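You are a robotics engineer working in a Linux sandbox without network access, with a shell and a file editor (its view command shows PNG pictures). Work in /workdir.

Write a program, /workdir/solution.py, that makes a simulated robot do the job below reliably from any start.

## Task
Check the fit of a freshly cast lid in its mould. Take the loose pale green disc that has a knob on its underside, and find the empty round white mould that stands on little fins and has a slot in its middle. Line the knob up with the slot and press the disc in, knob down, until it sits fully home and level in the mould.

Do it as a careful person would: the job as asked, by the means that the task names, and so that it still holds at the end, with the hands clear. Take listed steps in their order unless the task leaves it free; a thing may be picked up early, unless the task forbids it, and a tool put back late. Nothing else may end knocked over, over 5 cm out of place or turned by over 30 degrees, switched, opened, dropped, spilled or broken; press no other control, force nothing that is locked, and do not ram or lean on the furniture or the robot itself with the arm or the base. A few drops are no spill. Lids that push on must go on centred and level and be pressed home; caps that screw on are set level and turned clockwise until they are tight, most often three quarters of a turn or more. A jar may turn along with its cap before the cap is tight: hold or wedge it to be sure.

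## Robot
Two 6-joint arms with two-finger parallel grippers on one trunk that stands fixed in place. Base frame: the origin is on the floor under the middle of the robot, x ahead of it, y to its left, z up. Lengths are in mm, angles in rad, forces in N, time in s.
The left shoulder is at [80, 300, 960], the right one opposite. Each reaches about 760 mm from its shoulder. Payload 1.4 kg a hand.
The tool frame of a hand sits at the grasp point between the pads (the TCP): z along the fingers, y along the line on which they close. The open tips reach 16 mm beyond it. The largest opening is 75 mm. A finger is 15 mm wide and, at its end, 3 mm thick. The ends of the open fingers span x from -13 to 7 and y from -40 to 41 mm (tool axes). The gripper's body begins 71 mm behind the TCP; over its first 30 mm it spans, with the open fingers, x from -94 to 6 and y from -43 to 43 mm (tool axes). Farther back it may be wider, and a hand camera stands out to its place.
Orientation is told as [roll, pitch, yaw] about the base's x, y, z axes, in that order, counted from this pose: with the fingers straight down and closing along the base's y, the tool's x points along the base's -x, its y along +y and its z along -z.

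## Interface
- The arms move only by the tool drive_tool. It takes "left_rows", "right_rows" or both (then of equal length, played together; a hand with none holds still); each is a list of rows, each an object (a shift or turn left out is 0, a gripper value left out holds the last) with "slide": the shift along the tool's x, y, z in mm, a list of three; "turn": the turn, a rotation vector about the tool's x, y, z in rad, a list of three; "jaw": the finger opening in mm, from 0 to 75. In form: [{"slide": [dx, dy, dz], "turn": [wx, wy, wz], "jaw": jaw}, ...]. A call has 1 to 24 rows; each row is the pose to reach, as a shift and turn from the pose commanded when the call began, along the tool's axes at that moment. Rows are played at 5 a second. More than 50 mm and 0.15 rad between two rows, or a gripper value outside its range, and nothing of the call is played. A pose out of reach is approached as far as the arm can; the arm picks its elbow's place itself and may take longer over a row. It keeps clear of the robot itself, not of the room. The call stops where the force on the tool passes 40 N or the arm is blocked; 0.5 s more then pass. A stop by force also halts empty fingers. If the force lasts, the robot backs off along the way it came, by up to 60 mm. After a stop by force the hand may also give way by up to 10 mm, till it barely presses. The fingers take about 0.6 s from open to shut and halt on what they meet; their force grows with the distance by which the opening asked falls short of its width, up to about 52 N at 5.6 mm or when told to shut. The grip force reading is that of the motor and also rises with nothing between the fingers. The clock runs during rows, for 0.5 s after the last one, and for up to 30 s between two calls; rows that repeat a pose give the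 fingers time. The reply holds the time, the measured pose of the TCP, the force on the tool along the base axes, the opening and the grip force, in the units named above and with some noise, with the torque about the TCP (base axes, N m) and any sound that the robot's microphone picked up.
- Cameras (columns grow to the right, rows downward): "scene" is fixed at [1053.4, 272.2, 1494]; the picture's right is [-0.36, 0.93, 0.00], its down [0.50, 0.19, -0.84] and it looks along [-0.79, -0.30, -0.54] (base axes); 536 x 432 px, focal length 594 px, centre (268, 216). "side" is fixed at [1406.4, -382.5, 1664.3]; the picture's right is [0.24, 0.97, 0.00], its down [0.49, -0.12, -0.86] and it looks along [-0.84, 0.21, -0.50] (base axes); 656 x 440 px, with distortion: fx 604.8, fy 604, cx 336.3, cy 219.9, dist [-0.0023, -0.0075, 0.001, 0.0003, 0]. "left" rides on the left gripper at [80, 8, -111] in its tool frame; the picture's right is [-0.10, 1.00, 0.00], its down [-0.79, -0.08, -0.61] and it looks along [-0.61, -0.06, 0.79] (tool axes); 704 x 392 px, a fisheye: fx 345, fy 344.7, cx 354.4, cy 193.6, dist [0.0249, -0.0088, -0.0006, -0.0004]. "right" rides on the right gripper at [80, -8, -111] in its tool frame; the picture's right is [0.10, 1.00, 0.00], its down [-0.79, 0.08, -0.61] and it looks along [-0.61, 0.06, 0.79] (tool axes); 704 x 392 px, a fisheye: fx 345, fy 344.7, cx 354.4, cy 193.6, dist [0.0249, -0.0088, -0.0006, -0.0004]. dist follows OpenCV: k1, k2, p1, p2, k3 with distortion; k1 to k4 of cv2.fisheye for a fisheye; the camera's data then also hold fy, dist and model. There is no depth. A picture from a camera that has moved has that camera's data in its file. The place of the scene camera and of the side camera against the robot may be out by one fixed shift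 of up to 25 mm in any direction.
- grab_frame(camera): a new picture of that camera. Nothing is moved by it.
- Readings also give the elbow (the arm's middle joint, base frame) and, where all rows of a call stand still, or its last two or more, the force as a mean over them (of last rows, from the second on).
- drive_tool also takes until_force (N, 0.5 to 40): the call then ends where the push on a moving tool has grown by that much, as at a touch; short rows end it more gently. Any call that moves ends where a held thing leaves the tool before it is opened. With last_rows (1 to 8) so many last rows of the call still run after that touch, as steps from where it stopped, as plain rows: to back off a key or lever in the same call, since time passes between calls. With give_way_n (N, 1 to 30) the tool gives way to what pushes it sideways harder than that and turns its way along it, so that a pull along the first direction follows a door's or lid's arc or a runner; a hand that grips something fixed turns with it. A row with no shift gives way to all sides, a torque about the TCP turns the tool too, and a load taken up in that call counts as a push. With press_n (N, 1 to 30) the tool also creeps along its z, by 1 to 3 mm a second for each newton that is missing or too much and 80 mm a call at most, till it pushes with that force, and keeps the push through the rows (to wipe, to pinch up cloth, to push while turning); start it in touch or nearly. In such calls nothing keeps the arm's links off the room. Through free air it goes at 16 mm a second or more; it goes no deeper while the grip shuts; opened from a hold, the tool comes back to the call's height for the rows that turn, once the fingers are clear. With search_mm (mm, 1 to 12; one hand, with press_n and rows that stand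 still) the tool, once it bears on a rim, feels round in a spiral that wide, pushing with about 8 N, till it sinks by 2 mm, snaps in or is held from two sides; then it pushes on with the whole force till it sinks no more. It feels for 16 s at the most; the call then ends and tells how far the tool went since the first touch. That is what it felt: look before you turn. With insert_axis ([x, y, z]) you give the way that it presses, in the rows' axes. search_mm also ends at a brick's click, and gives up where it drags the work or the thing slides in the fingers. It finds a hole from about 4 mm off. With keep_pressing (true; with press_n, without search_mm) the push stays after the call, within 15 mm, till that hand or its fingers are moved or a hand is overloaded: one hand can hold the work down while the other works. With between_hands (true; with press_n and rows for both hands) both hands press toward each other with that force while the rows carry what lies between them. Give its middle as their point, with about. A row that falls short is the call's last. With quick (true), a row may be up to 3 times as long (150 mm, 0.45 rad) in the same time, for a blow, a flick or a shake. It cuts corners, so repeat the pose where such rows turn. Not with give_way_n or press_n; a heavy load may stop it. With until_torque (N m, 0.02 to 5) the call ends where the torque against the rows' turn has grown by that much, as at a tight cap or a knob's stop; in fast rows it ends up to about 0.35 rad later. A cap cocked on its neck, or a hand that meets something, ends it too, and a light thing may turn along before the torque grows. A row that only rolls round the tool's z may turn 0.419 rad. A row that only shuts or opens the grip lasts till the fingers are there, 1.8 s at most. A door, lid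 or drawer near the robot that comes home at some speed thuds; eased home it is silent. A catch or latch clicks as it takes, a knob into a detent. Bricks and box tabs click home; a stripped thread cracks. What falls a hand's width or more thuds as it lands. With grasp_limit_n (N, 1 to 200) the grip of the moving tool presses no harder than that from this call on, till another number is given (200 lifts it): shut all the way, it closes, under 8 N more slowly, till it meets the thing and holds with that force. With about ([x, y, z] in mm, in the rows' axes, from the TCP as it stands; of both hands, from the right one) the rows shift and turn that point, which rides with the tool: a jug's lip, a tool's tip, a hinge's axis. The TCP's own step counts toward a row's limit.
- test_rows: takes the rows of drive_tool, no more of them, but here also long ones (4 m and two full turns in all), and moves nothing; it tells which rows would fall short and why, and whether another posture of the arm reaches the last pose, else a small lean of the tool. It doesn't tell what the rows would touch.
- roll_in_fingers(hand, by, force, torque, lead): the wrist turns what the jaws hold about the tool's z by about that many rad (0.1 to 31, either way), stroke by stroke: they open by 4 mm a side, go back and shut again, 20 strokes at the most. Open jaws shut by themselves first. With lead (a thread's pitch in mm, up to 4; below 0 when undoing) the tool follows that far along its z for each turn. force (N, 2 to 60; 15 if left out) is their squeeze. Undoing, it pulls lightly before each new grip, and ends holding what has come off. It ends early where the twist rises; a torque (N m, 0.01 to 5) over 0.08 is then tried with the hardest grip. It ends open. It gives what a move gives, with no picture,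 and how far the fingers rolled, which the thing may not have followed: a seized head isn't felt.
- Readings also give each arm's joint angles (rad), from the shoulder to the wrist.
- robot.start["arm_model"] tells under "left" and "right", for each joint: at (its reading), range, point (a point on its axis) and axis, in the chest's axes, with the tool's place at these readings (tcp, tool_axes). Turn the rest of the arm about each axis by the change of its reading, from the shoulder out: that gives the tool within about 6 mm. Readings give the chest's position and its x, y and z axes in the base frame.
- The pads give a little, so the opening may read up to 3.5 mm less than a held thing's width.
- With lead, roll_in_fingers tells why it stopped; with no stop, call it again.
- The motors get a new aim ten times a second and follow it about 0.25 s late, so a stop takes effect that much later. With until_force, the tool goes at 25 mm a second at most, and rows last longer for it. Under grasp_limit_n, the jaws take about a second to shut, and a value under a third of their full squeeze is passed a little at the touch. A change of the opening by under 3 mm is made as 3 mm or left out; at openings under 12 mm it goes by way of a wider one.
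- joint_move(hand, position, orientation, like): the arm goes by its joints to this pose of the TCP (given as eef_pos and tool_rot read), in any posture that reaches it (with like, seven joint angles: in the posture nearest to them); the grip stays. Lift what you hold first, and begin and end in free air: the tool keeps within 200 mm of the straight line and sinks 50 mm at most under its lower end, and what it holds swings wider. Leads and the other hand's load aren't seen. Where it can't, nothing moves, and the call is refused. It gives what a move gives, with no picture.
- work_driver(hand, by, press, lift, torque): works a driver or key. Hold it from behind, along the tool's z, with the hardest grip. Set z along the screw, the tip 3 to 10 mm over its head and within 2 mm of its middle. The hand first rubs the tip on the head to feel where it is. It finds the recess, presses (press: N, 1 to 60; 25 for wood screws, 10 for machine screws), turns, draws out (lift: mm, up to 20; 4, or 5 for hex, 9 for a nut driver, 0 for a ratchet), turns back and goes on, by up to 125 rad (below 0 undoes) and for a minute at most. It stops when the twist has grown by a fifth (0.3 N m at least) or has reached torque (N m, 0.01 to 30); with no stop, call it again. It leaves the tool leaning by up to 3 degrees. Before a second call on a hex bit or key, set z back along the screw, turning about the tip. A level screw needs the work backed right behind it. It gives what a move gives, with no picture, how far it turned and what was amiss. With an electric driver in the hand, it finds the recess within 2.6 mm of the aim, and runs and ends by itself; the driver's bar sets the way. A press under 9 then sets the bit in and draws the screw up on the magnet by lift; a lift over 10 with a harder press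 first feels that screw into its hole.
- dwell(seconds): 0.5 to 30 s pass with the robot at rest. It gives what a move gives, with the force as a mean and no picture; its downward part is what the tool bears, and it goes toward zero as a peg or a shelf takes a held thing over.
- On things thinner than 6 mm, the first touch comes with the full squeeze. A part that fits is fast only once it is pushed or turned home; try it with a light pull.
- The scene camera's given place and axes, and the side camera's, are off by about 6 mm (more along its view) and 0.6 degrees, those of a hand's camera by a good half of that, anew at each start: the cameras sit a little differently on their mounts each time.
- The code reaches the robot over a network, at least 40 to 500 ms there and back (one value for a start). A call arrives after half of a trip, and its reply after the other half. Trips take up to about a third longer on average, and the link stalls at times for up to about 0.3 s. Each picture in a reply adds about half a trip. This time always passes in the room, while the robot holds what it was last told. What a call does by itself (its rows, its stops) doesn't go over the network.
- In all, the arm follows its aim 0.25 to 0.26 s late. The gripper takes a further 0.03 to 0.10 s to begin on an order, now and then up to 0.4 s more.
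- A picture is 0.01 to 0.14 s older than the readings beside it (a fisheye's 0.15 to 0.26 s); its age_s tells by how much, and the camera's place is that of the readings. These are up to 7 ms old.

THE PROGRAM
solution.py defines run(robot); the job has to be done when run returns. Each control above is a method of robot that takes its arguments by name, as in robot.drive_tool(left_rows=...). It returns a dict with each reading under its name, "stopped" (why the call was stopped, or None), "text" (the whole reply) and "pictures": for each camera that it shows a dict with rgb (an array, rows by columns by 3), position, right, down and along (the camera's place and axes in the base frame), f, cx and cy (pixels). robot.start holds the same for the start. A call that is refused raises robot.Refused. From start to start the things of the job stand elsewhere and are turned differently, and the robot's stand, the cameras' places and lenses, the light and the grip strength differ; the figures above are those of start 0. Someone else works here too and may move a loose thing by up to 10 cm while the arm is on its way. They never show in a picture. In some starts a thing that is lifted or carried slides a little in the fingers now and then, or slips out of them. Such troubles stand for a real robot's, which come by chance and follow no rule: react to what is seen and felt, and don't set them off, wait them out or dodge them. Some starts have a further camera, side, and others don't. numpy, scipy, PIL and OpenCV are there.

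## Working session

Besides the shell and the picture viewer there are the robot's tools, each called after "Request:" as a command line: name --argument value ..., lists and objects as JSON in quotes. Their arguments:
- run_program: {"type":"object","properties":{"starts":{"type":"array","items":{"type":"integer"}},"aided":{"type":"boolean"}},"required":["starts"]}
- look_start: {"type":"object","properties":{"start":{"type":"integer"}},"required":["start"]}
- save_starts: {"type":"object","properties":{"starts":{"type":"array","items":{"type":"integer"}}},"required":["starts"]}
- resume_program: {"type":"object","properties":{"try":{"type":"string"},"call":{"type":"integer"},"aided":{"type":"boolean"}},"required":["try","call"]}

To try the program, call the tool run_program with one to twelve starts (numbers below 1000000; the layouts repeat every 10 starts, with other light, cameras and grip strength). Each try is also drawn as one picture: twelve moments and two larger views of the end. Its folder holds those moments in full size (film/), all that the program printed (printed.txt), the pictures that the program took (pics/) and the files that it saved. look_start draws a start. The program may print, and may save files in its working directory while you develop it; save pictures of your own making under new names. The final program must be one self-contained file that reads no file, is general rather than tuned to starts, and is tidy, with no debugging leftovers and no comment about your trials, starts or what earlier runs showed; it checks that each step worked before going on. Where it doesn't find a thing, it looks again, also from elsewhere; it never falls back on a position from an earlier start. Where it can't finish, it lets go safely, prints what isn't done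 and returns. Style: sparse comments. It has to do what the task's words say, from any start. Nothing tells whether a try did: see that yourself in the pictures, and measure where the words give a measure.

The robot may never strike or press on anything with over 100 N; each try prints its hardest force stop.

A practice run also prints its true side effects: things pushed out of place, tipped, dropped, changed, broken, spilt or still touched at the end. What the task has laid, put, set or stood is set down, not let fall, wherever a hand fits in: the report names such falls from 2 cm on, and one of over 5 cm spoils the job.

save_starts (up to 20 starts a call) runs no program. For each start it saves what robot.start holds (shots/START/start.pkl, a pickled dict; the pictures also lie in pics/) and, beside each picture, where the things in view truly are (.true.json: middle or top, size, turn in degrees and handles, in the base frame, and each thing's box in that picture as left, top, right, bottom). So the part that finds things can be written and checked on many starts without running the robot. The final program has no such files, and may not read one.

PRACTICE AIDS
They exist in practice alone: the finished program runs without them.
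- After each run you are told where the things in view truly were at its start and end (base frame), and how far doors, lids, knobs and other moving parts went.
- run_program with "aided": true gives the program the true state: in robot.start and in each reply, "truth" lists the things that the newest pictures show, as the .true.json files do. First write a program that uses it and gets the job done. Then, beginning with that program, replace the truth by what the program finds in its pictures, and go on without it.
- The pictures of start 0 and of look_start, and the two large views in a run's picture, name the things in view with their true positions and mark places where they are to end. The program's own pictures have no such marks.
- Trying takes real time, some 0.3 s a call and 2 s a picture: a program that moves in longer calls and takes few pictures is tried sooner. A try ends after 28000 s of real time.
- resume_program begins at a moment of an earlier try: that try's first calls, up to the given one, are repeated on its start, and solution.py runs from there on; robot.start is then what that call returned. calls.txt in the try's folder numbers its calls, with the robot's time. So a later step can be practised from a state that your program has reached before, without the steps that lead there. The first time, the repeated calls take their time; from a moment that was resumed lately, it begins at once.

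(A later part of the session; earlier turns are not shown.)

View /workdir/v/scene0.png

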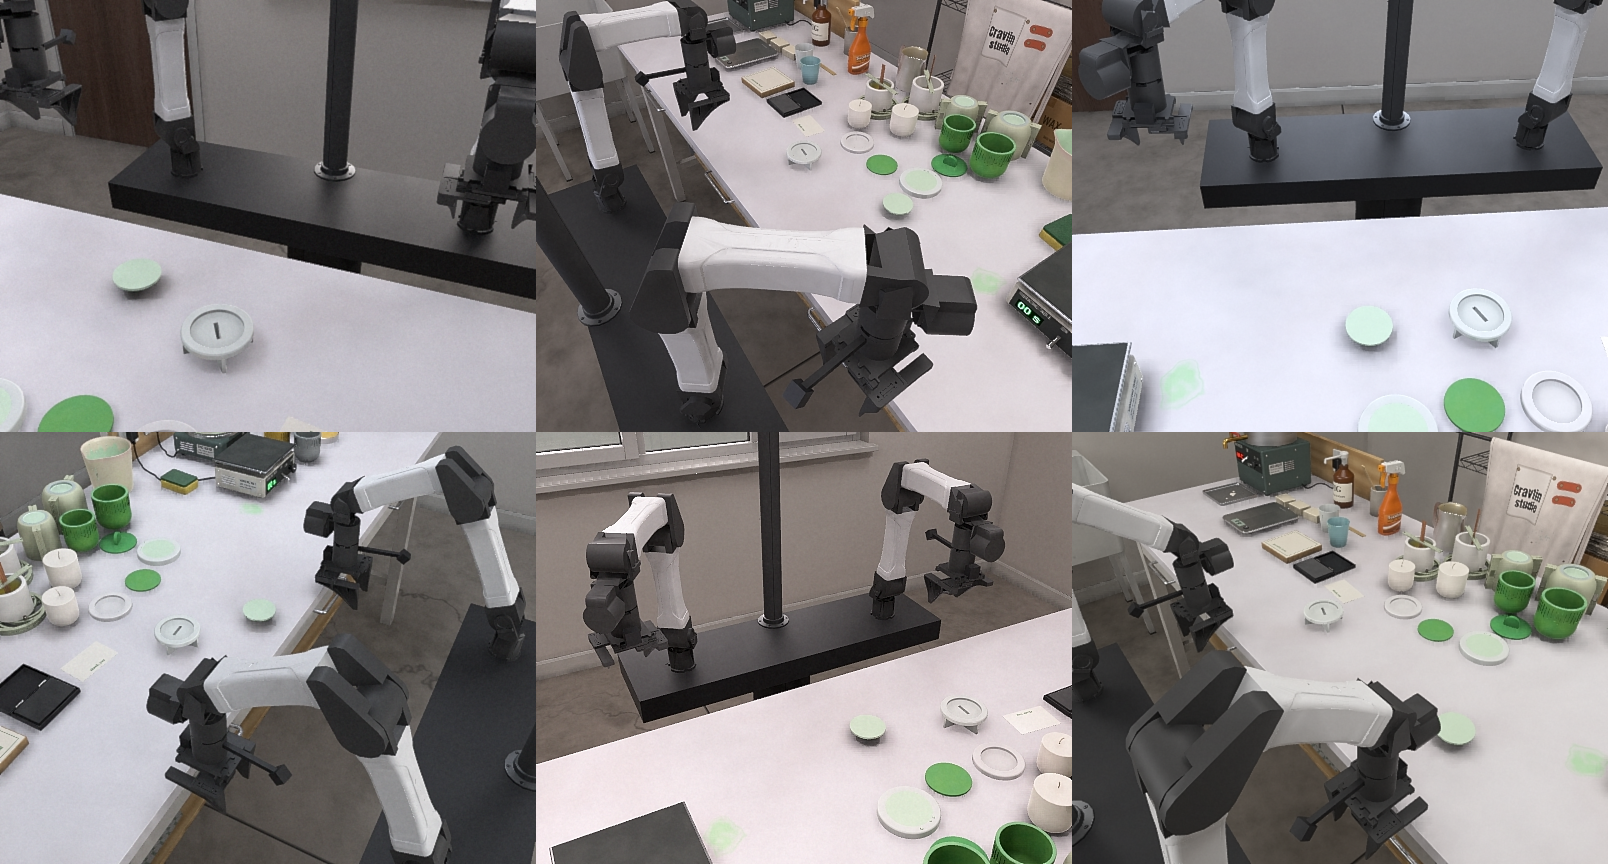

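View /workdir/v/scene1.png

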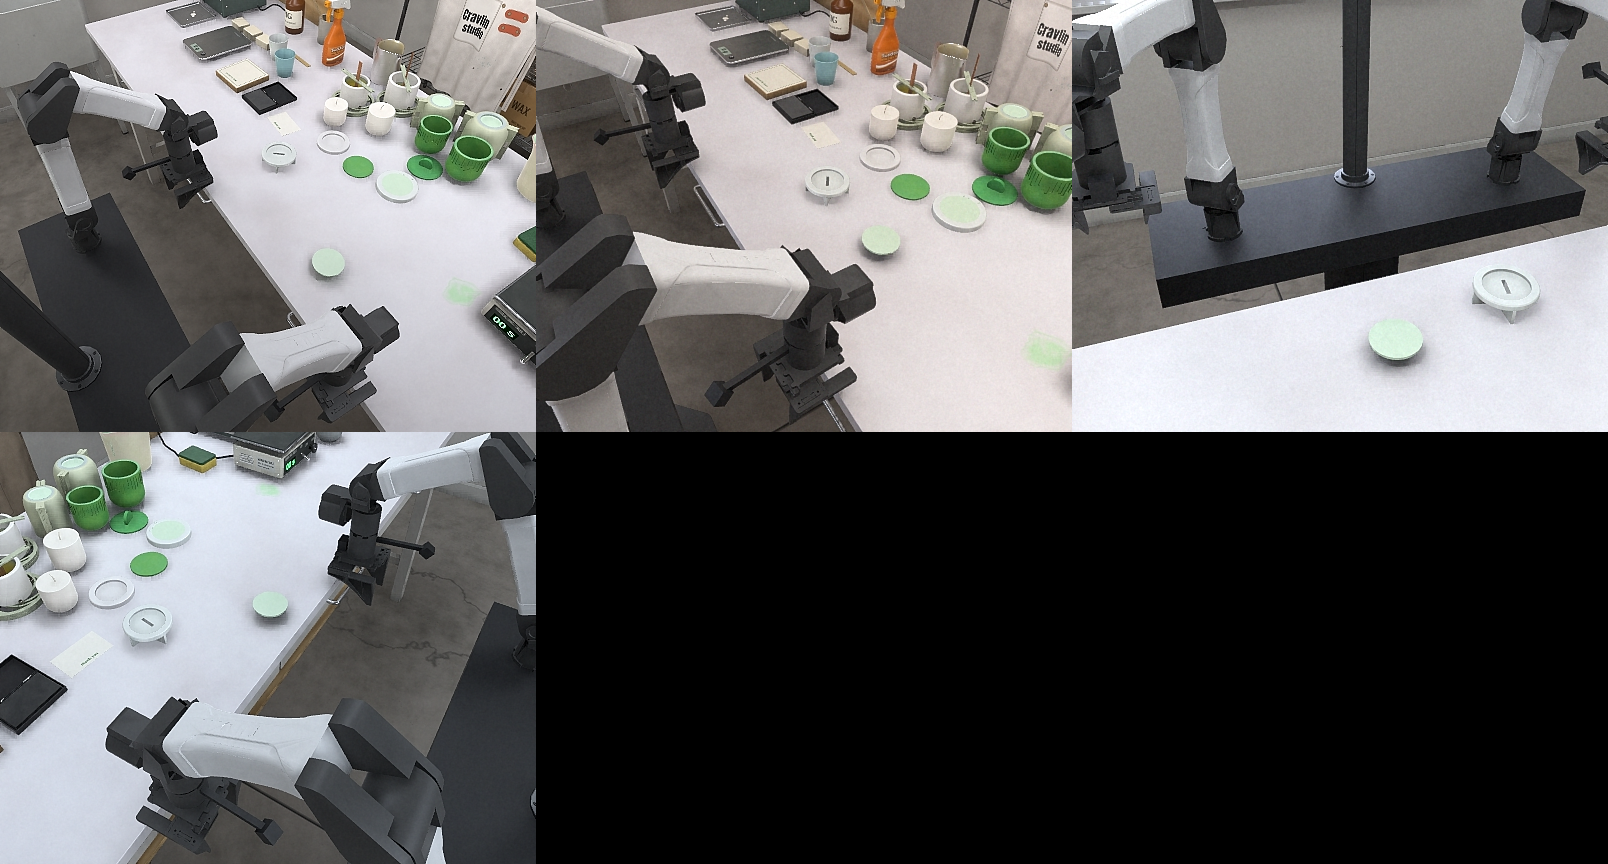

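View /workdir/v/side0.png

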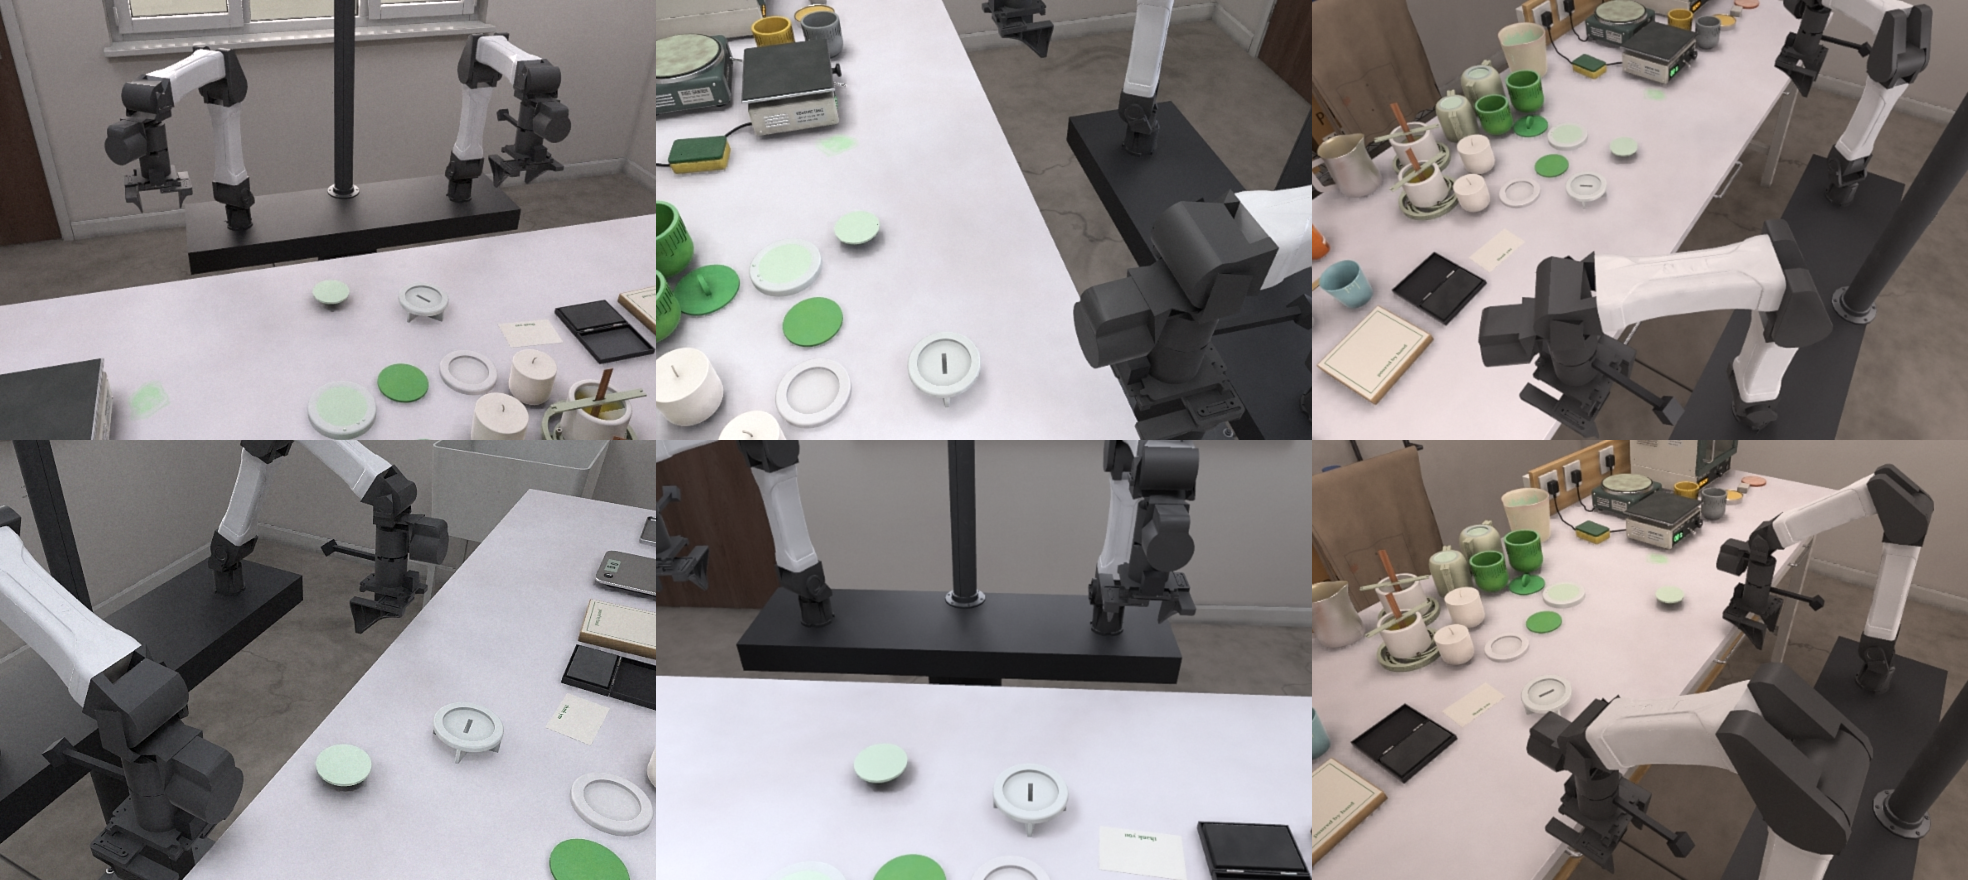

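View /workdir/v/side1.png

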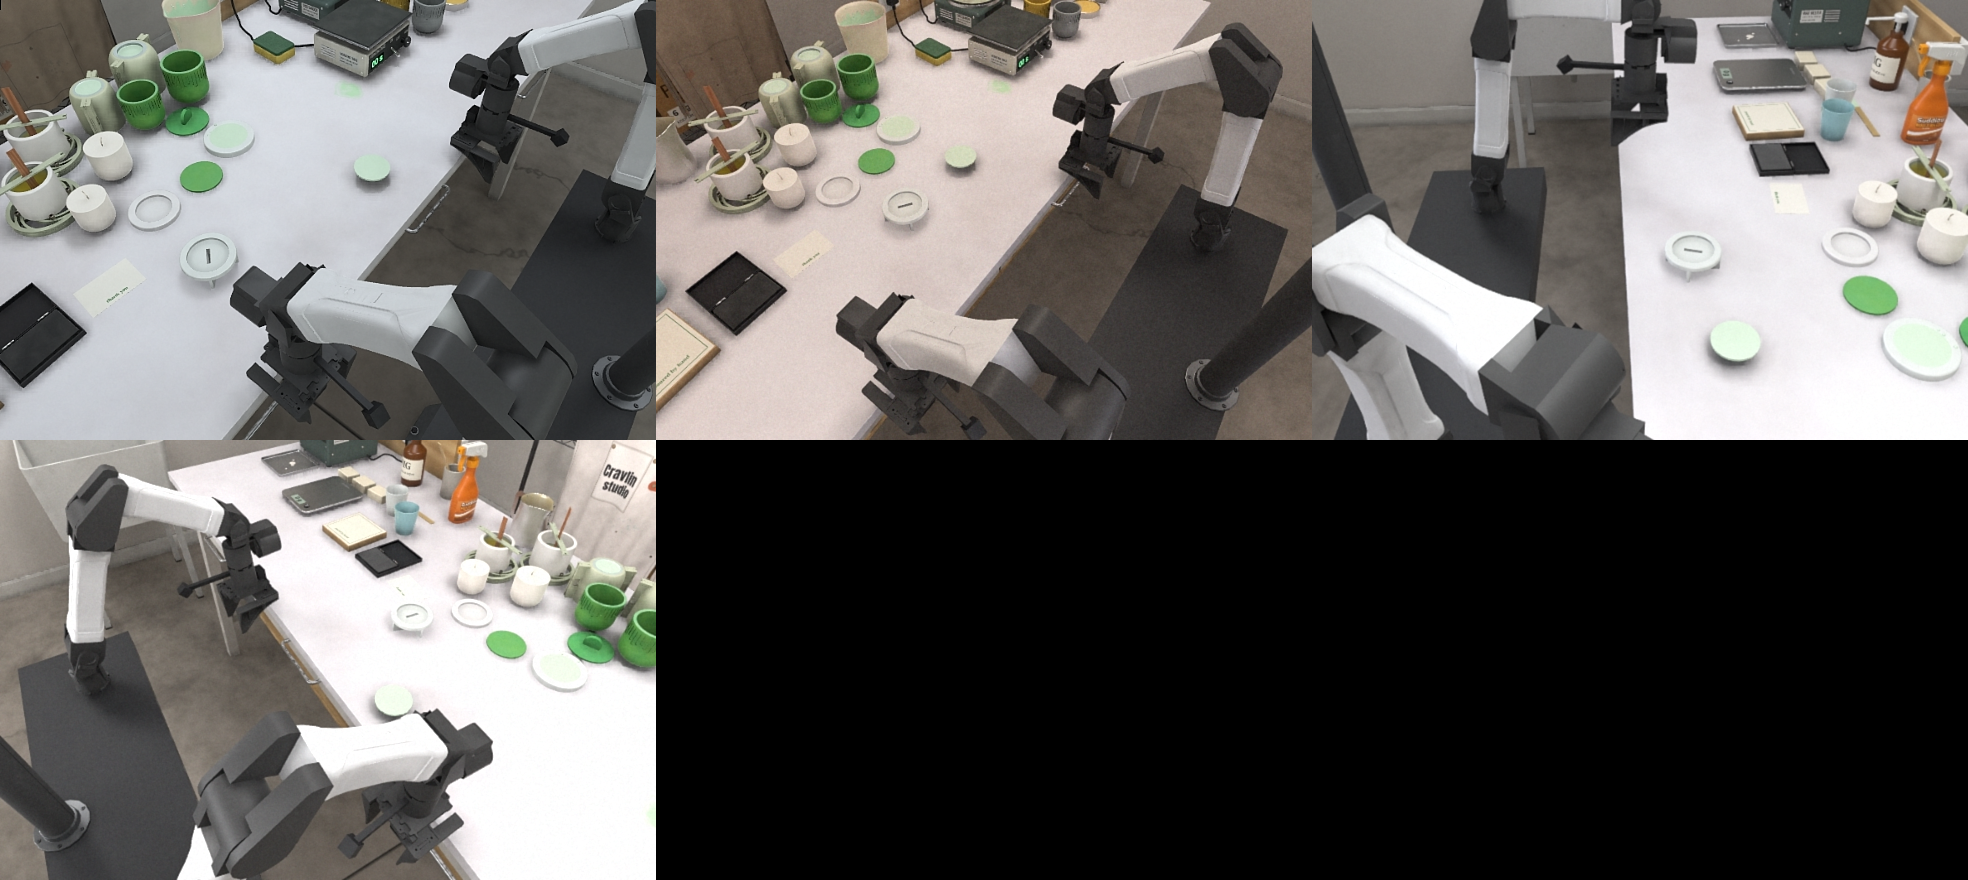

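```bash
cd /workdir; cat > crops.py <<'E'
import pickle,json,glob,sys,cv2
import numpy as np
from PIL import Image
for name,key in [('disc','knobbed disc casting'),('mould','small finned lid mould')]:
  for cams,tag in [(['scene','side'],'fix'),(['left','right'],'hand')]:
    tiles=[]
    for s in range(20):
      P=pickle.load(open(f'shots/{s}/start.pkl','rb'))['pictures']
      for c in cams:
        for t in json.load(open(f'shots/{s}/pics/000_{c}.true.json'))['things']:
          if t['name']==key and 'box' in t:
            l,tp,r,b=t['box'];cx=(l+r)/2;cy=(tp+b)/2;h=max(r-l,b-tp)*0.75
            k=120/h
            M=np.array([[k,0,120-k*cx],[0,k,120-k*cy]])
            im=cv2.warpAffine(P[c]['rgb'],M,(240,240),flags=cv2.INTER_CUBIC)
            cv2.putText(im,f"{s}{c} {t['yaw']:.0f}",(2,14),0,0.5,(255,0,0),1)
            tiles.append(im)
    tiles=tiles[:40]
    while len(tiles)%8: tiles.append(np.zeros((240,240,3),np.uint8))
    Image.fromarray(np.vstack([np.hstack(tiles[i:i+8]) for i in range(0,len(tiles),8)])).save(f'v/{name}_{tag}.png')
E
python3 crops.py
```

```text
(no output)
```

View /workdir/v/disc_hand.png

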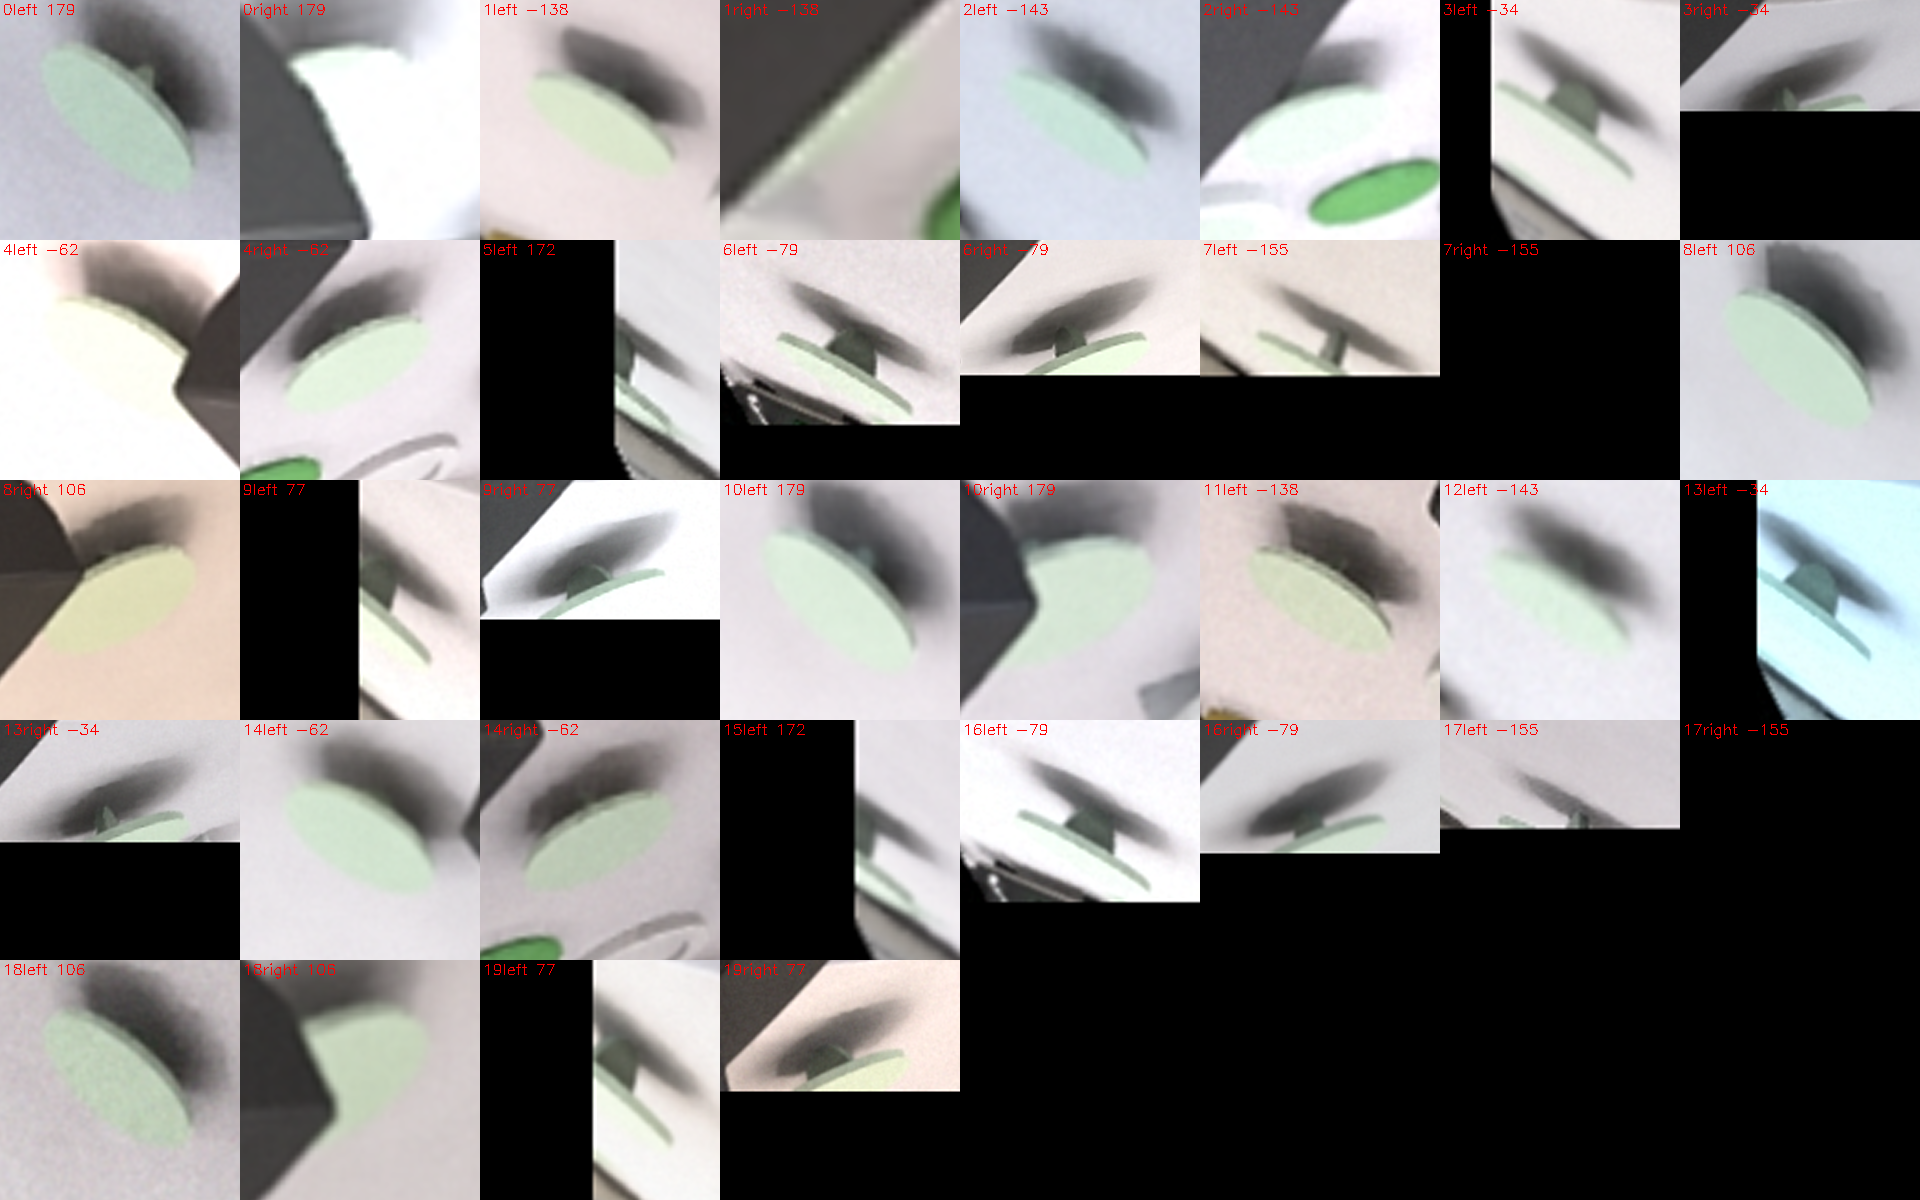

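View /workdir/v/mould_fix.png

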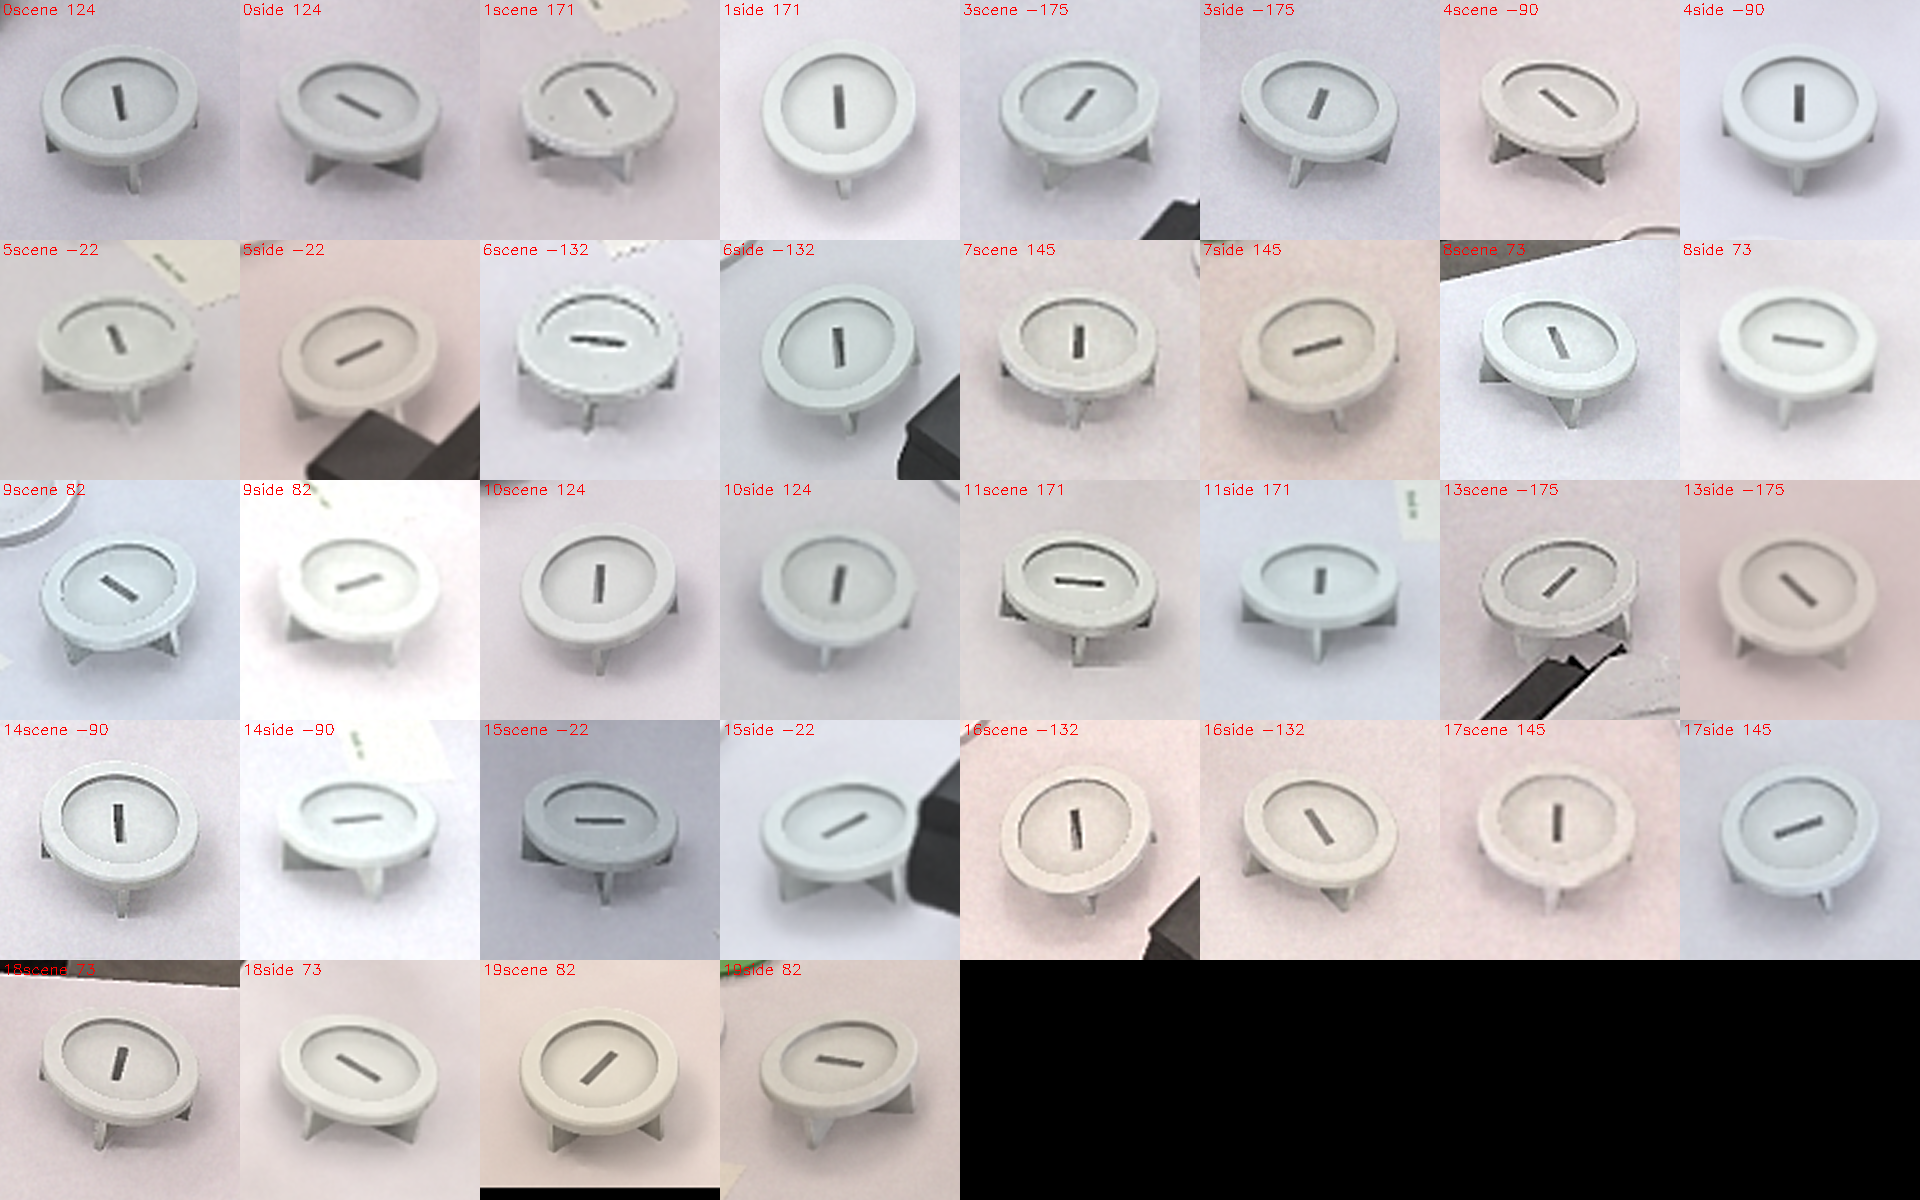

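```bash
cd /workdir; cat > kin.py <<'E'
import numpy as np,pickle
from scipy.spatial.transform import Rotation as Rot
R0=np.diag([-1.,1,-1])
def rv(v): return Rot.from_rotvec(v).as_matrix()
def rpy(a): return Rot.from_euler('xyz',a).as_matrix()@R0
def tool(psi,tau): return rv([0,0,psi])@rv([0,-tau,0])@R0
class Arm:
    def __init__(s,start,side):
        m=start['arm_model'][side]; k=[0,1,3,4,5,6]
        s.at=np.array(m['at'])[k]; s.ax=np.array(m['axis'])[k]; s.ax/=np.linalg.norm(s.ax,axis=1)[:,None]
        c=np.array(start['chest position'])
        s.pt=np.array(m['point'])[k]+c; s.rng=np.array(m['range'])[k]; s.tcp=np.array(m['tcp'])+c
        s.R=Rot.from_matrix(np.array(m['tool_axes']).T).as_matrix()
    def fk(s,q):
        R=np.eye(3);t=np.zeros(3);A=[];P=[]
        for i in range(6):
            A.append(R@s.ax[i]);P.append(R@s.pt[i]+t)
            Q=rv(s.ax[i]*(q[i]-s.at[i])); t=t+R@(s.pt[i]-Q@s.pt[i]); R=R@Q
        p=R@s.tcp+t;A=np.array(A);P=np.array(P)
        return p,R@s.R,np.vstack([np.cross(A,p-P).T,A.T]),P
    def ik(s,p,R,q=None,n=60):
        q=s.at.copy() if q is None else q.copy()
        W=np.array([1,1,1,200,200,200.])
        for _ in range(n):
            p0,Rq,J,_=s.fk(q)
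            e=np.r_[p-p0,Rot.from_matrix(R@Rq.T).as_rotvec()]*W
            if np.linalg.norm(e)<.05: break
            J=J*W[:,None]
            d=np.linalg.solve(J.T@J+np.eye(6)*(10+np.linalg.norm(e)*5),J.T@e)
            q=np.clip(q+d*min(1,.4/abs(d).max()),s.rng[:,0],s.rng[:,1])
        return q,np.linalg.norm(e)
E
python3 -c "
from kin import *
for st in [0,3,8]:
  d=pickle.load(open(f'shots/{st}/start.pkl','rb'))
  for side in ['left','right']:
    a=Arm(d,side)
    q0=np.array([0,0,np.pi/2,np.pi/2,np.pi/2,0.])
    p,R,J,P=a.fk(q0)
    np.set_printoptions(precision=3,suppress=True)
    print(st,side,p,R.T.ravel());print(P.round(1).tolist());print(J[3:].T.round(3).tolist())
"; python3 -c "
import json,glob
for f in glob.glob('/workdir/shots/2/pics/*.true.json')+glob.glob('/workdir/shots/12/pics/*.true.json'):
  for t in json.load(open(f))['things']:
    if 'mould knob' in t['name']: print(t)
for s in range(10):
  T={}
  for f in glob.glob(f'/workdir/shots/{s}/pics/*.true.json'):
    for t in json.load(open(f))['things']: T[t['name']]=t
  print(s,[(n,T[n].get('centre'),T[n].get('handles'),T[n].get('axis')) for n in ['mould drawer','ink pad','thank-you card'] if n in T])
"
```

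```text
0 left [ 280.975  299.892 1043.781] [-1. -0.  0. -0.  1. -0. -0. -0. -1.]
[[60.0, 299.9, 919.2], [80.0, 299.9, 960.1], [80.0, 299.9, 1224.1], [325.0, 299.8, 1284.0], [364.5, 299.9, 1210.1], [325.0, 299.9, 1174.7]]
[[0.0, 0.0, -1.0], [0.0, 1.0, 0.0], [0.0, 1.0, 0.0], [0.0, 1.0, 0.0], [1.0, -0.0, -0.0], [0.0, 0.0, 1.0]]
0 right [ 281.013 -300.057 1043.784] [-1.  0. -0.  0.  1.  0.  0.  0. -1.]
[[60.0, -300.1, 919.2], [80.0, -300.1, 960.1], [80.0, -300.1, 1224.1], [325.0, -300.1, 1284.1], [364.5, -300.1, 1210.1], [325.0, -300.1, 1174.8]]
[[0.0, 0.0, 1.0], [-0.0, 1.0, 0.0], [-0.0, 1.0, 0.0], [-0.0, 1.0, -0.0], [-1.0, 0.0, 0.0], [0.0, 0.0, -1.0]]
3 left [ 281.137  300.003 1043.733] [-1. -0. -0. -0.  1.  0.  0.  0. -1.]
[[60.1, 300.0, 919.1], [80.1, 299.9, 960.0], [80.1, 300.0, 1223.9], [325.1, 300.0, 1284.0], [364.6, 300.0, 1210.0], [325.1, 300.0, 1174.7]]
[[0.0, 0.0, -1.0], [-0.0, 1.0, 0.0], [-0.0, 1.0, 0.0], [-0.0, 1.0, 0.0], [1.0, 0.0, 0.0], [-0.0, -0.0, 1.0]]
3 right [ 281.08  -299.998 1043.709] [-1. -0.  0. -0.  1. -0. -0. -0. -1.]
[[60.1, -300.0, 919.1], [80.1, -300.0, 960.0], [80.1, -300.0, 1224.0], [325.1, -300.0, 1284.0], [364.6, -299.9, 1210.0], [325.1, -300.0, 1174.7]]
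[[0.0, 0.0, 1.0], [-0.0, 1.0, 0.0], [-0.0, 1.0, 0.0], [-0.0, 1.0, -0.0], [-1.0, -0.0, 0.0], [-0.0, -0.0, -1.0]]
8 left [ 280.99   299.958 1043.637] [-1.  0. -0.  0.  1.  0.  0.  0. -1.]
[[60.0, 300.0, 919.0], [80.0, 300.0, 959.9], [80.0, 299.9, 1223.9], [325.0, 300.0, 1283.9], [364.5, 300.0, 1209.9], [325.0, 299.9, 1174.6]]
[[0.0, 0.0, -1.0], [0.0, 1.0, 0.0], [0.0, 1.0, -0.0], [0.0, 1.0, -0.0], [1.0, -0.0, 0.0], [-0.0, -0.0, 1.0]]
8 right [ 280.993 -299.988 1043.648] [-1.  0.  0.  0.  1.  0. -0.  0. -1.]
[[60.0, -300.0, 919.0], [80.0, -300.0, 959.9], [80.0, -300.0, 1223.9], [325.0, -299.9, 1283.9], [364.5, -300.0, 1209.9], [325.0, -300.0, 1174.6]]
[[0.0, 0.0, 1.0], [-0.0, 1.0, 0.0], [-0.0, 1.0, -0.0], [-0.0, 1.0, -0.0], [-1.0, -0.0, -0.0], [0.0, 0.0, -1.0]]
{'name': 'mould knob small', 'top': [583.0, 43.0, 930.0], 'size': [49.0, 49.0], 'yaw': -64.0}
{'name': 'mould knob small', 'top': [583.0, 43.0, 930.0], 'size': [49.0, 49.0], 'yaw': -64.0}
{'name': 'mould knob small', 'top': [583.0, 43.0, 930.0], 'size': [49.0, 49.0], 'yaw': -64.0}
{'name': 'mould knob small', 'top': [583.0, 43.0, 930.0], 'size': [49.0, 49.0], 'yaw': -64.0}
{'name': 'mould knob small', 'top': [583.0, 43.0, 930.0], 'size': [49.0, 49.0], 'yaw': -64.0}
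{'name': 'mould knob small', 'top': [583.0, 43.0, 930.0], 'size': [49.0, 49.0], 'yaw': -64.0}
{'name': 'mould knob small', 'top': [583.0, 43.0, 930.0], 'size': [49.0, 49.0], 'yaw': -64.0}
{'name': 'mould knob small', 'top': [583.0, 43.0, 930.0], 'size': [49.0, 49.0], 'yaw': -64.0}
0 [('mould drawer', [553.0, 190.0, 775.0], [[336.0, 190.0, 790.0]], [-1.0, 0.0, 0.0]), ('ink pad', [649.0, 305.0, 907.0], None, None), ('thank-you card', [655.0, 175.0, 900.0], None, None)]
1 [('mould drawer', [553.0, 290.0, 775.0], [[336.0, 290.0, 790.0]], [-1.0, 0.0, 0.0]), ('ink pad', [649.0, 405.0, 907.0], None, None), ('thank-you card', [655.0, 275.0, 900.0], None, None)]
2 [('mould drawer', [553.0, 290.0, 775.0], [[336.0, 290.0, 790.0]], [-1.0, 0.0, 0.0]), ('ink pad', [649.0, 405.0, 907.0], None, None)]
3 [('mould drawer', [703.0, 190.0, 775.0], [[486.0, 190.0, 790.0]], [-1.0, 0.0, 0.0]), ('ink pad', [799.0, 305.0, 907.0], None, None), ('thank-you card', [805.0, 175.0, 900.0], None, None)]
4 [('mould drawer', [553.0, 290.0, 775.0], [[336.0, 290.0, 790.0]], [-1.0, 0.0, 0.0]), ('ink pad', [649.0, 405.0, 907.0], None, None), ('thank-you card', [655.0, 275.0, 900.0], None, None)]
5 [('mould drawer', [603.0, 240.0, 775.0], [[386.0, 240.0, 790.0]], [-1.0, 0.0, 0.0]), ('ink pad', [699.0, 355.0, 907.0], None, None), ('thank-you card', [705.0, 225.0, 900.0], None, None)]
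6 [('mould drawer', [603.0, 390.0, 775.0], [[386.0, 390.0, 790.0]], [-1.0, 0.0, 0.0]), ('ink pad', [699.0, 505.0, 907.0], None, None), ('thank-you card', [705.0, 375.0, 900.0], None, None)]
7 [('mould drawer', [603.0, 240.0, 775.0], [[386.0, 240.0, 790.0]], [-1.0, 0.0, 0.0]), ('ink pad', [699.0, 355.0, 907.0], None, None), ('thank-you card', [705.0, 225.0, 900.0], None, None)]
8 [('mould drawer', [553.0, 240.0, 775.0], [[336.0, 240.0, 790.0]], [-1.0, 0.0, 0.0]), ('ink pad', [649.0, 355.0, 907.0], None, None), ('thank-you card', [655.0, 225.0, 900.0], None, None)]
9 [('mould drawer', [703.0, 190.0, 775.0], [[486.0, 190.0, 790.0]], [-1.0, 0.0, 0.0]), ('ink pad', [799.0, 305.0, 907.0], None, None), ('thank-you card', [805.0, 175.0, 900.0], None, None)]
```

```bash
cd /workdir; cat >> kin.py <<'E'
def slack(side,p,R):
    """(reach margin in mm, joint margin in rad)"""
    w=np.asarray(p,float)-R@[44,0,166.3]-[60,300 if side=='left' else -300,960]
    az=np.arctan2(w[1],w[0])
    M=rv([0,0,-az])@R@R0
    b,a,ph=Rot.from_matrix(M).as_euler('zxy')
    r=np.hypot(w[0],w[1])-20+74*np.sin(ph); z=w[2]+74*np.cos(ph)
    d=np.hypot(r,z)
    if d>516: return 516-d,-1,None
    e=np.arccos((264**2+252.2**2-d*d)/(2*264*252.2))
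    q2=np.pi/2-np.arctan2(z,r)-np.arccos((264**2+d*d-252.2**2)/(2*264*d))
    q3=np.pi/2+(np.pi/2+np.arctan2(60,245)-e)
    q4=ph-q2-(q3-np.pi/2)+np.pi/2
    return 516-d,min(1.536-abs(a),2.059-abs(b),1.536-abs(q4),q3-.035),(az,q2,q3,q4,a,b)
E
cat > feas.py <<'E'
from kin import *
L={0:((475,-160,179),(546,5,124)),1:((636,-148,-138),(552,138,171)),2:((587,-129,-143),(583,43,-64)),3:((561,-104,-34),(677,41,-175)),4:((544,-61,-62),(593,141,-90)),5:((559,-280,172),(582,148,-22)),6:((498,-103,-79),(598,243,-132)),7:((604,-153,-155),(604,35,145)),8:((481,-140,106),(444,51,73)),9:((553,-107,77),(728,65,82))}
d=pickle.load(open('shots/0/start.pkl','rb'))
print(slack('right',d['right_eef_pos'],rpy(d['right_tool_rot'])),d['right_joint angles'])
d=pickle.load(open('shots/3/start.pkl','rb'))
print(slack('right',d['right_eef_pos'],rpy(d['right_tool_rot'])),d['right_joint angles'])
def ok(side,xy,z,psi,tau):
    R=tool(np.radians(psi),np.radians(tau))
    for dz in (0,35):
        s=slack(side,np.array([xy[0],xy[1],z+dz])-R[:,2]*8,R)
        if s[0]<6 or s[1]<.1: return False
    return True
for k,(D,M) in L.items():
    dl=(M[2]-D[2]+90)%180-90
    print('layout',k,'delta',dl)
    for side in ['left','right']:
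        for tau in [0,15,30,40,50,55,60,65]:
            A=[p for p in range(-180,180,2) if ok(side,D,924,p,tau)]
            B=[p for p in range(-180,180,2) if ok(side,M,945,p,tau)]
            C=[a for a in A if any(abs((b-a-dl+90)%180-90)<1.5 for b in B)]
            f=lambda X:(min(X),max(X),len(X)*2) if X else None
            if A or B: print('   ',side,tau,f(A),f(B),'DIRECT' if C else '',f(C) or '')
E
python3 feas.py
```

```text
(np.float64(112.29994722755225), np.float64(-0.004878881664999168), (np.float64(-0.6311415126618446), np.float64(0.02538399908414457), np.float64(1.5862470337541184), np.float64(1.5408788816649992), np.float64(-0.005367901537719266), np.float64(0.6221002107616317))) [-0.632, 0.026, 0.0, 1.585, 1.541, 1.576, -0.623]
(np.float64(118.9406561416169), np.float64(0.4948996696297825), (np.float64(-0.006348488254357485), np.float64(0.4664302180790437), np.float64(1.627031732254196), np.float64(1.0411003303702175), np.float64(-0.006969494746288385), np.float64(0.004348487327797803))) [-0.005, 0.466, 0.0, 1.628, 1.04, 1.578, -0.003]
layout 0 delta -55
    left 40 None (-66, 4, 72)  
    left 50 (-82, -14, 70) (-82, 20, 104) DIRECT (-28, -14, 16)
    left 55 (-92, -4, 90) (-88, 24, 114) DIRECT (-34, -4, 32)
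    left 60 (-96, 0, 98) (-90, 28, 120) DIRECT (-96, 0, 40)
    left 65 (-102, 6, 110) (-94, 32, 128) DIRECT (-102, 6, 60)
    right 15 (-54, 90, 146) None  
    right 30 (-60, 98, 160) None  
    right 40 (-60, 98, 160) (0, 64, 66) DIRECT (-60, 98, 48)
    right 50 (-60, 96, 158) (-18, 82, 102) DIRECT (-60, 96, 82)
    right 55 (-58, 96, 156) (-22, 86, 110) DIRECT (-58, 96, 88)
    right 60 (-58, 96, 156) (-26, 90, 118) DIRECT (-58, 96, 96)
    right 65 (-56, 94, 152) (-30, 94, 126) DIRECT (-56, 94, 100)
layout 1 delta -51
    left 30 None (-62, 26, 90)  
    left 40 None (-78, 42, 122)  
    left 50 None (-84, 48, 134)  
    left 55 None (-86, 50, 138)  
    left 60 None (-88, 52, 142)  
    left 65 None (-88, 52, 142)  
    right 40 (-8, 36, 46) None  
    right 50 (-30, 60, 92) None  
    right 55 (-36, 66, 104) (24, 58, 36)  
    right 60 (-40, 70, 112) (12, 72, 62) DIRECT (62, 70, 10)
    right 65 (-44, 74, 120) (2, 80, 80) DIRECT (52, 74, 24)
layout 2 delta 79
    left 40 None (-50, -2, 50)  
    left 50 None (-72, 20, 94)  
    left 55 None (-78, 26, 106)  
    left 60 (-62, -16, 48) (-82, 30, 114) DIRECT (-62, -48, 16)
    left 65 (-72, -6, 68) (-86, 34, 122) DIRECT (-72, -44, 30)
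    right 30 (2, 34, 34) None  
    right 40 (-30, 66, 98) None  
    right 50 (-42, 78, 122) (8, 60, 54) DIRECT (-42, -18, 26)
    right 55 (-44, 80, 126) (-4, 70, 76) DIRECT (-44, -8, 38)
    right 60 (-46, 82, 130) (-10, 78, 90) DIRECT (-46, 0, 48)
    right 65 (-48, 84, 134) (-16, 82, 100) DIRECT (-48, 84, 56)
layout 3 delta 39
    left 50 (-58, -20, 40) None  
    left 55 (-72, -6, 68) None  
    left 60 (-80, 2, 84) (-48, 2, 52) DIRECT (-80, -36, 46)
    left 65 (-86, 8, 96) (-58, 12, 72) DIRECT (-86, -26, 62)
    right 30 (-14, 58, 74) None  
    right 40 (-34, 78, 114) None  
    right 50 (-42, 86, 130) None  
    right 55 (-44, 88, 134) None  
    right 60 (-46, 90, 138) None  
    right 65 (-48, 90, 140) (18, 40, 24) DIRECT (-22, 2, 26)
layout 4 delta -28
    left 40 (-48, -26, 24) (-58, 26, 86) DIRECT (-30, -26, 6)
    left 50 (-78, 6, 86) (-72, 38, 112) DIRECT (-44, 6, 52)
    left 55 (-86, 12, 100) (-76, 42, 120) DIRECT (-48, 12, 62)
    left 60 (-90, 16, 108) (-78, 46, 126) DIRECT (-50, 16, 68)
    left 65 (-94, 20, 116) (-82, 48, 132) DIRECT (-54, 20, 76)
    right 30 (-8, 60, 70) None  
    right 40 (-30, 82, 114) None  
    right 50 (-38, 90, 130) None  
    right 55 (-40, 92, 134) None  
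    right 60 (-42, 94, 138) None  
    right 65 (-42, 96, 140) (18, 62, 46) DIRECT (46, 90, 46)
layout 5 delta -14
    left 30 None (-30, -4, 28)  
    left 40 None (-64, 32, 98)  
    left 50 None (-76, 44, 122)  
    left 55 None (-78, 46, 126)  
    left 60 None (-82, 48, 132)  
    left 65 None (-82, 50, 134)  
    right 30 (-60, 64, 126) None  
    right 40 (-66, 72, 140) None  
    right 50 (-70, 74, 146) None  
    right 55 (-70, 74, 146) None  
    right 60 (-70, 76, 148) (34, 46, 14) DIRECT (48, 60, 14)
    right 65 (-70, 76, 148) (16, 66, 52) DIRECT (30, 76, 48)
layout 6 delta -53
    left 30 None (-24, 12, 38)  
    left 40 (-66, -20, 48) (-56, 44, 102)  
    left 50 (-88, 2, 92) (-66, 54, 122) DIRECT (-88, 2, 36)
    left 55 (-94, 8, 104) (-70, 58, 130) DIRECT (-94, 8, 56)
    left 60 (-98, 12, 112) (-72, 60, 134) DIRECT (-98, 12, 68)
    left 65 (-102, 16, 120) (-74, 62, 138) DIRECT (-102, 16, 80)
    right 15 (-6, 54, 62) None  
    right 30 (-44, 92, 138) None  
    right 40 (-48, 98, 148) None  
    right 50 (-50, 98, 150) None  
    right 55 (-50, 98, 150) None  
    right 60 (-50, 98, 150) None  
    right 65 (-50, 98, 150) None  
layout 7 delta -60
    left 50 None (-64, 12, 78)  
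    left 55 None (-70, 18, 90)  
    left 60 None (-76, 24, 102)  
    left 65 (-54, -24, 32) (-80, 28, 110)  
    right 40 (-30, 60, 92) None  
    right 50 (-42, 72, 116) (18, 46, 30)  
    right 55 (-44, 76, 122) (2, 62, 62) DIRECT (62, 76, 16)
    right 60 (-48, 78, 128) (-8, 70, 80) DIRECT (52, 78, 28)
    right 65 (-50, 80, 132) (-14, 78, 94) DIRECT (-50, 80, 46)
layout 8 delta -33
    left 15 None (-68, 2, 72)  
    left 30 None (-102, 36, 140)  
    left 40 None (-106, 40, 148)  
    left 50 (-86, -6, 82) (-106, 40, 148) DIRECT (-74, -6, 70)
    left 55 (-94, 0, 96) (-106, 40, 148) DIRECT (-74, 0, 76)
    left 60 (-98, 6, 106) (-106, 40, 148) DIRECT (-74, 6, 82)
    left 65 (-102, 10, 114) (-106, 40, 148) DIRECT (-74, 10, 86)
    right 15 (-44, 84, 130) None  
    right 30 (-56, 98, 156) (2, 84, 84) DIRECT (34, 98, 66)
    right 40 (-56, 98, 156) (-16, 102, 120) DIRECT (-56, 98, 98)
    right 50 (-56, 98, 156) (-24, 108, 134) DIRECT (-56, 98, 112)
    right 55 (-56, 98, 156) (-26, 110, 138) DIRECT (-56, 98, 116)
    right 60 (-56, 96, 154) (-26, 112, 140) DIRECT (-56, 96, 116)
    right 65 (-54, 96, 152) (-28, 112, 142) DIRECT (-54, 96, 116)
layout 9 delta 5
    left 50 (-62, -16, 48) None  
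    left 55 (-74, -4, 72) None  
    left 60 (-82, 2, 86) None  
    left 65 (-88, 8, 98) (-24, -14, 12) DIRECT (-30, -18, 14)
    right 30 (-22, 66, 90) None  
    right 40 (-38, 82, 122) None  
    right 50 (-46, 88, 136) None  
    right 55 (-46, 90, 138) None  
    right 60 (-48, 92, 142) None  
    right 65 (-50, 92, 144) None  
```

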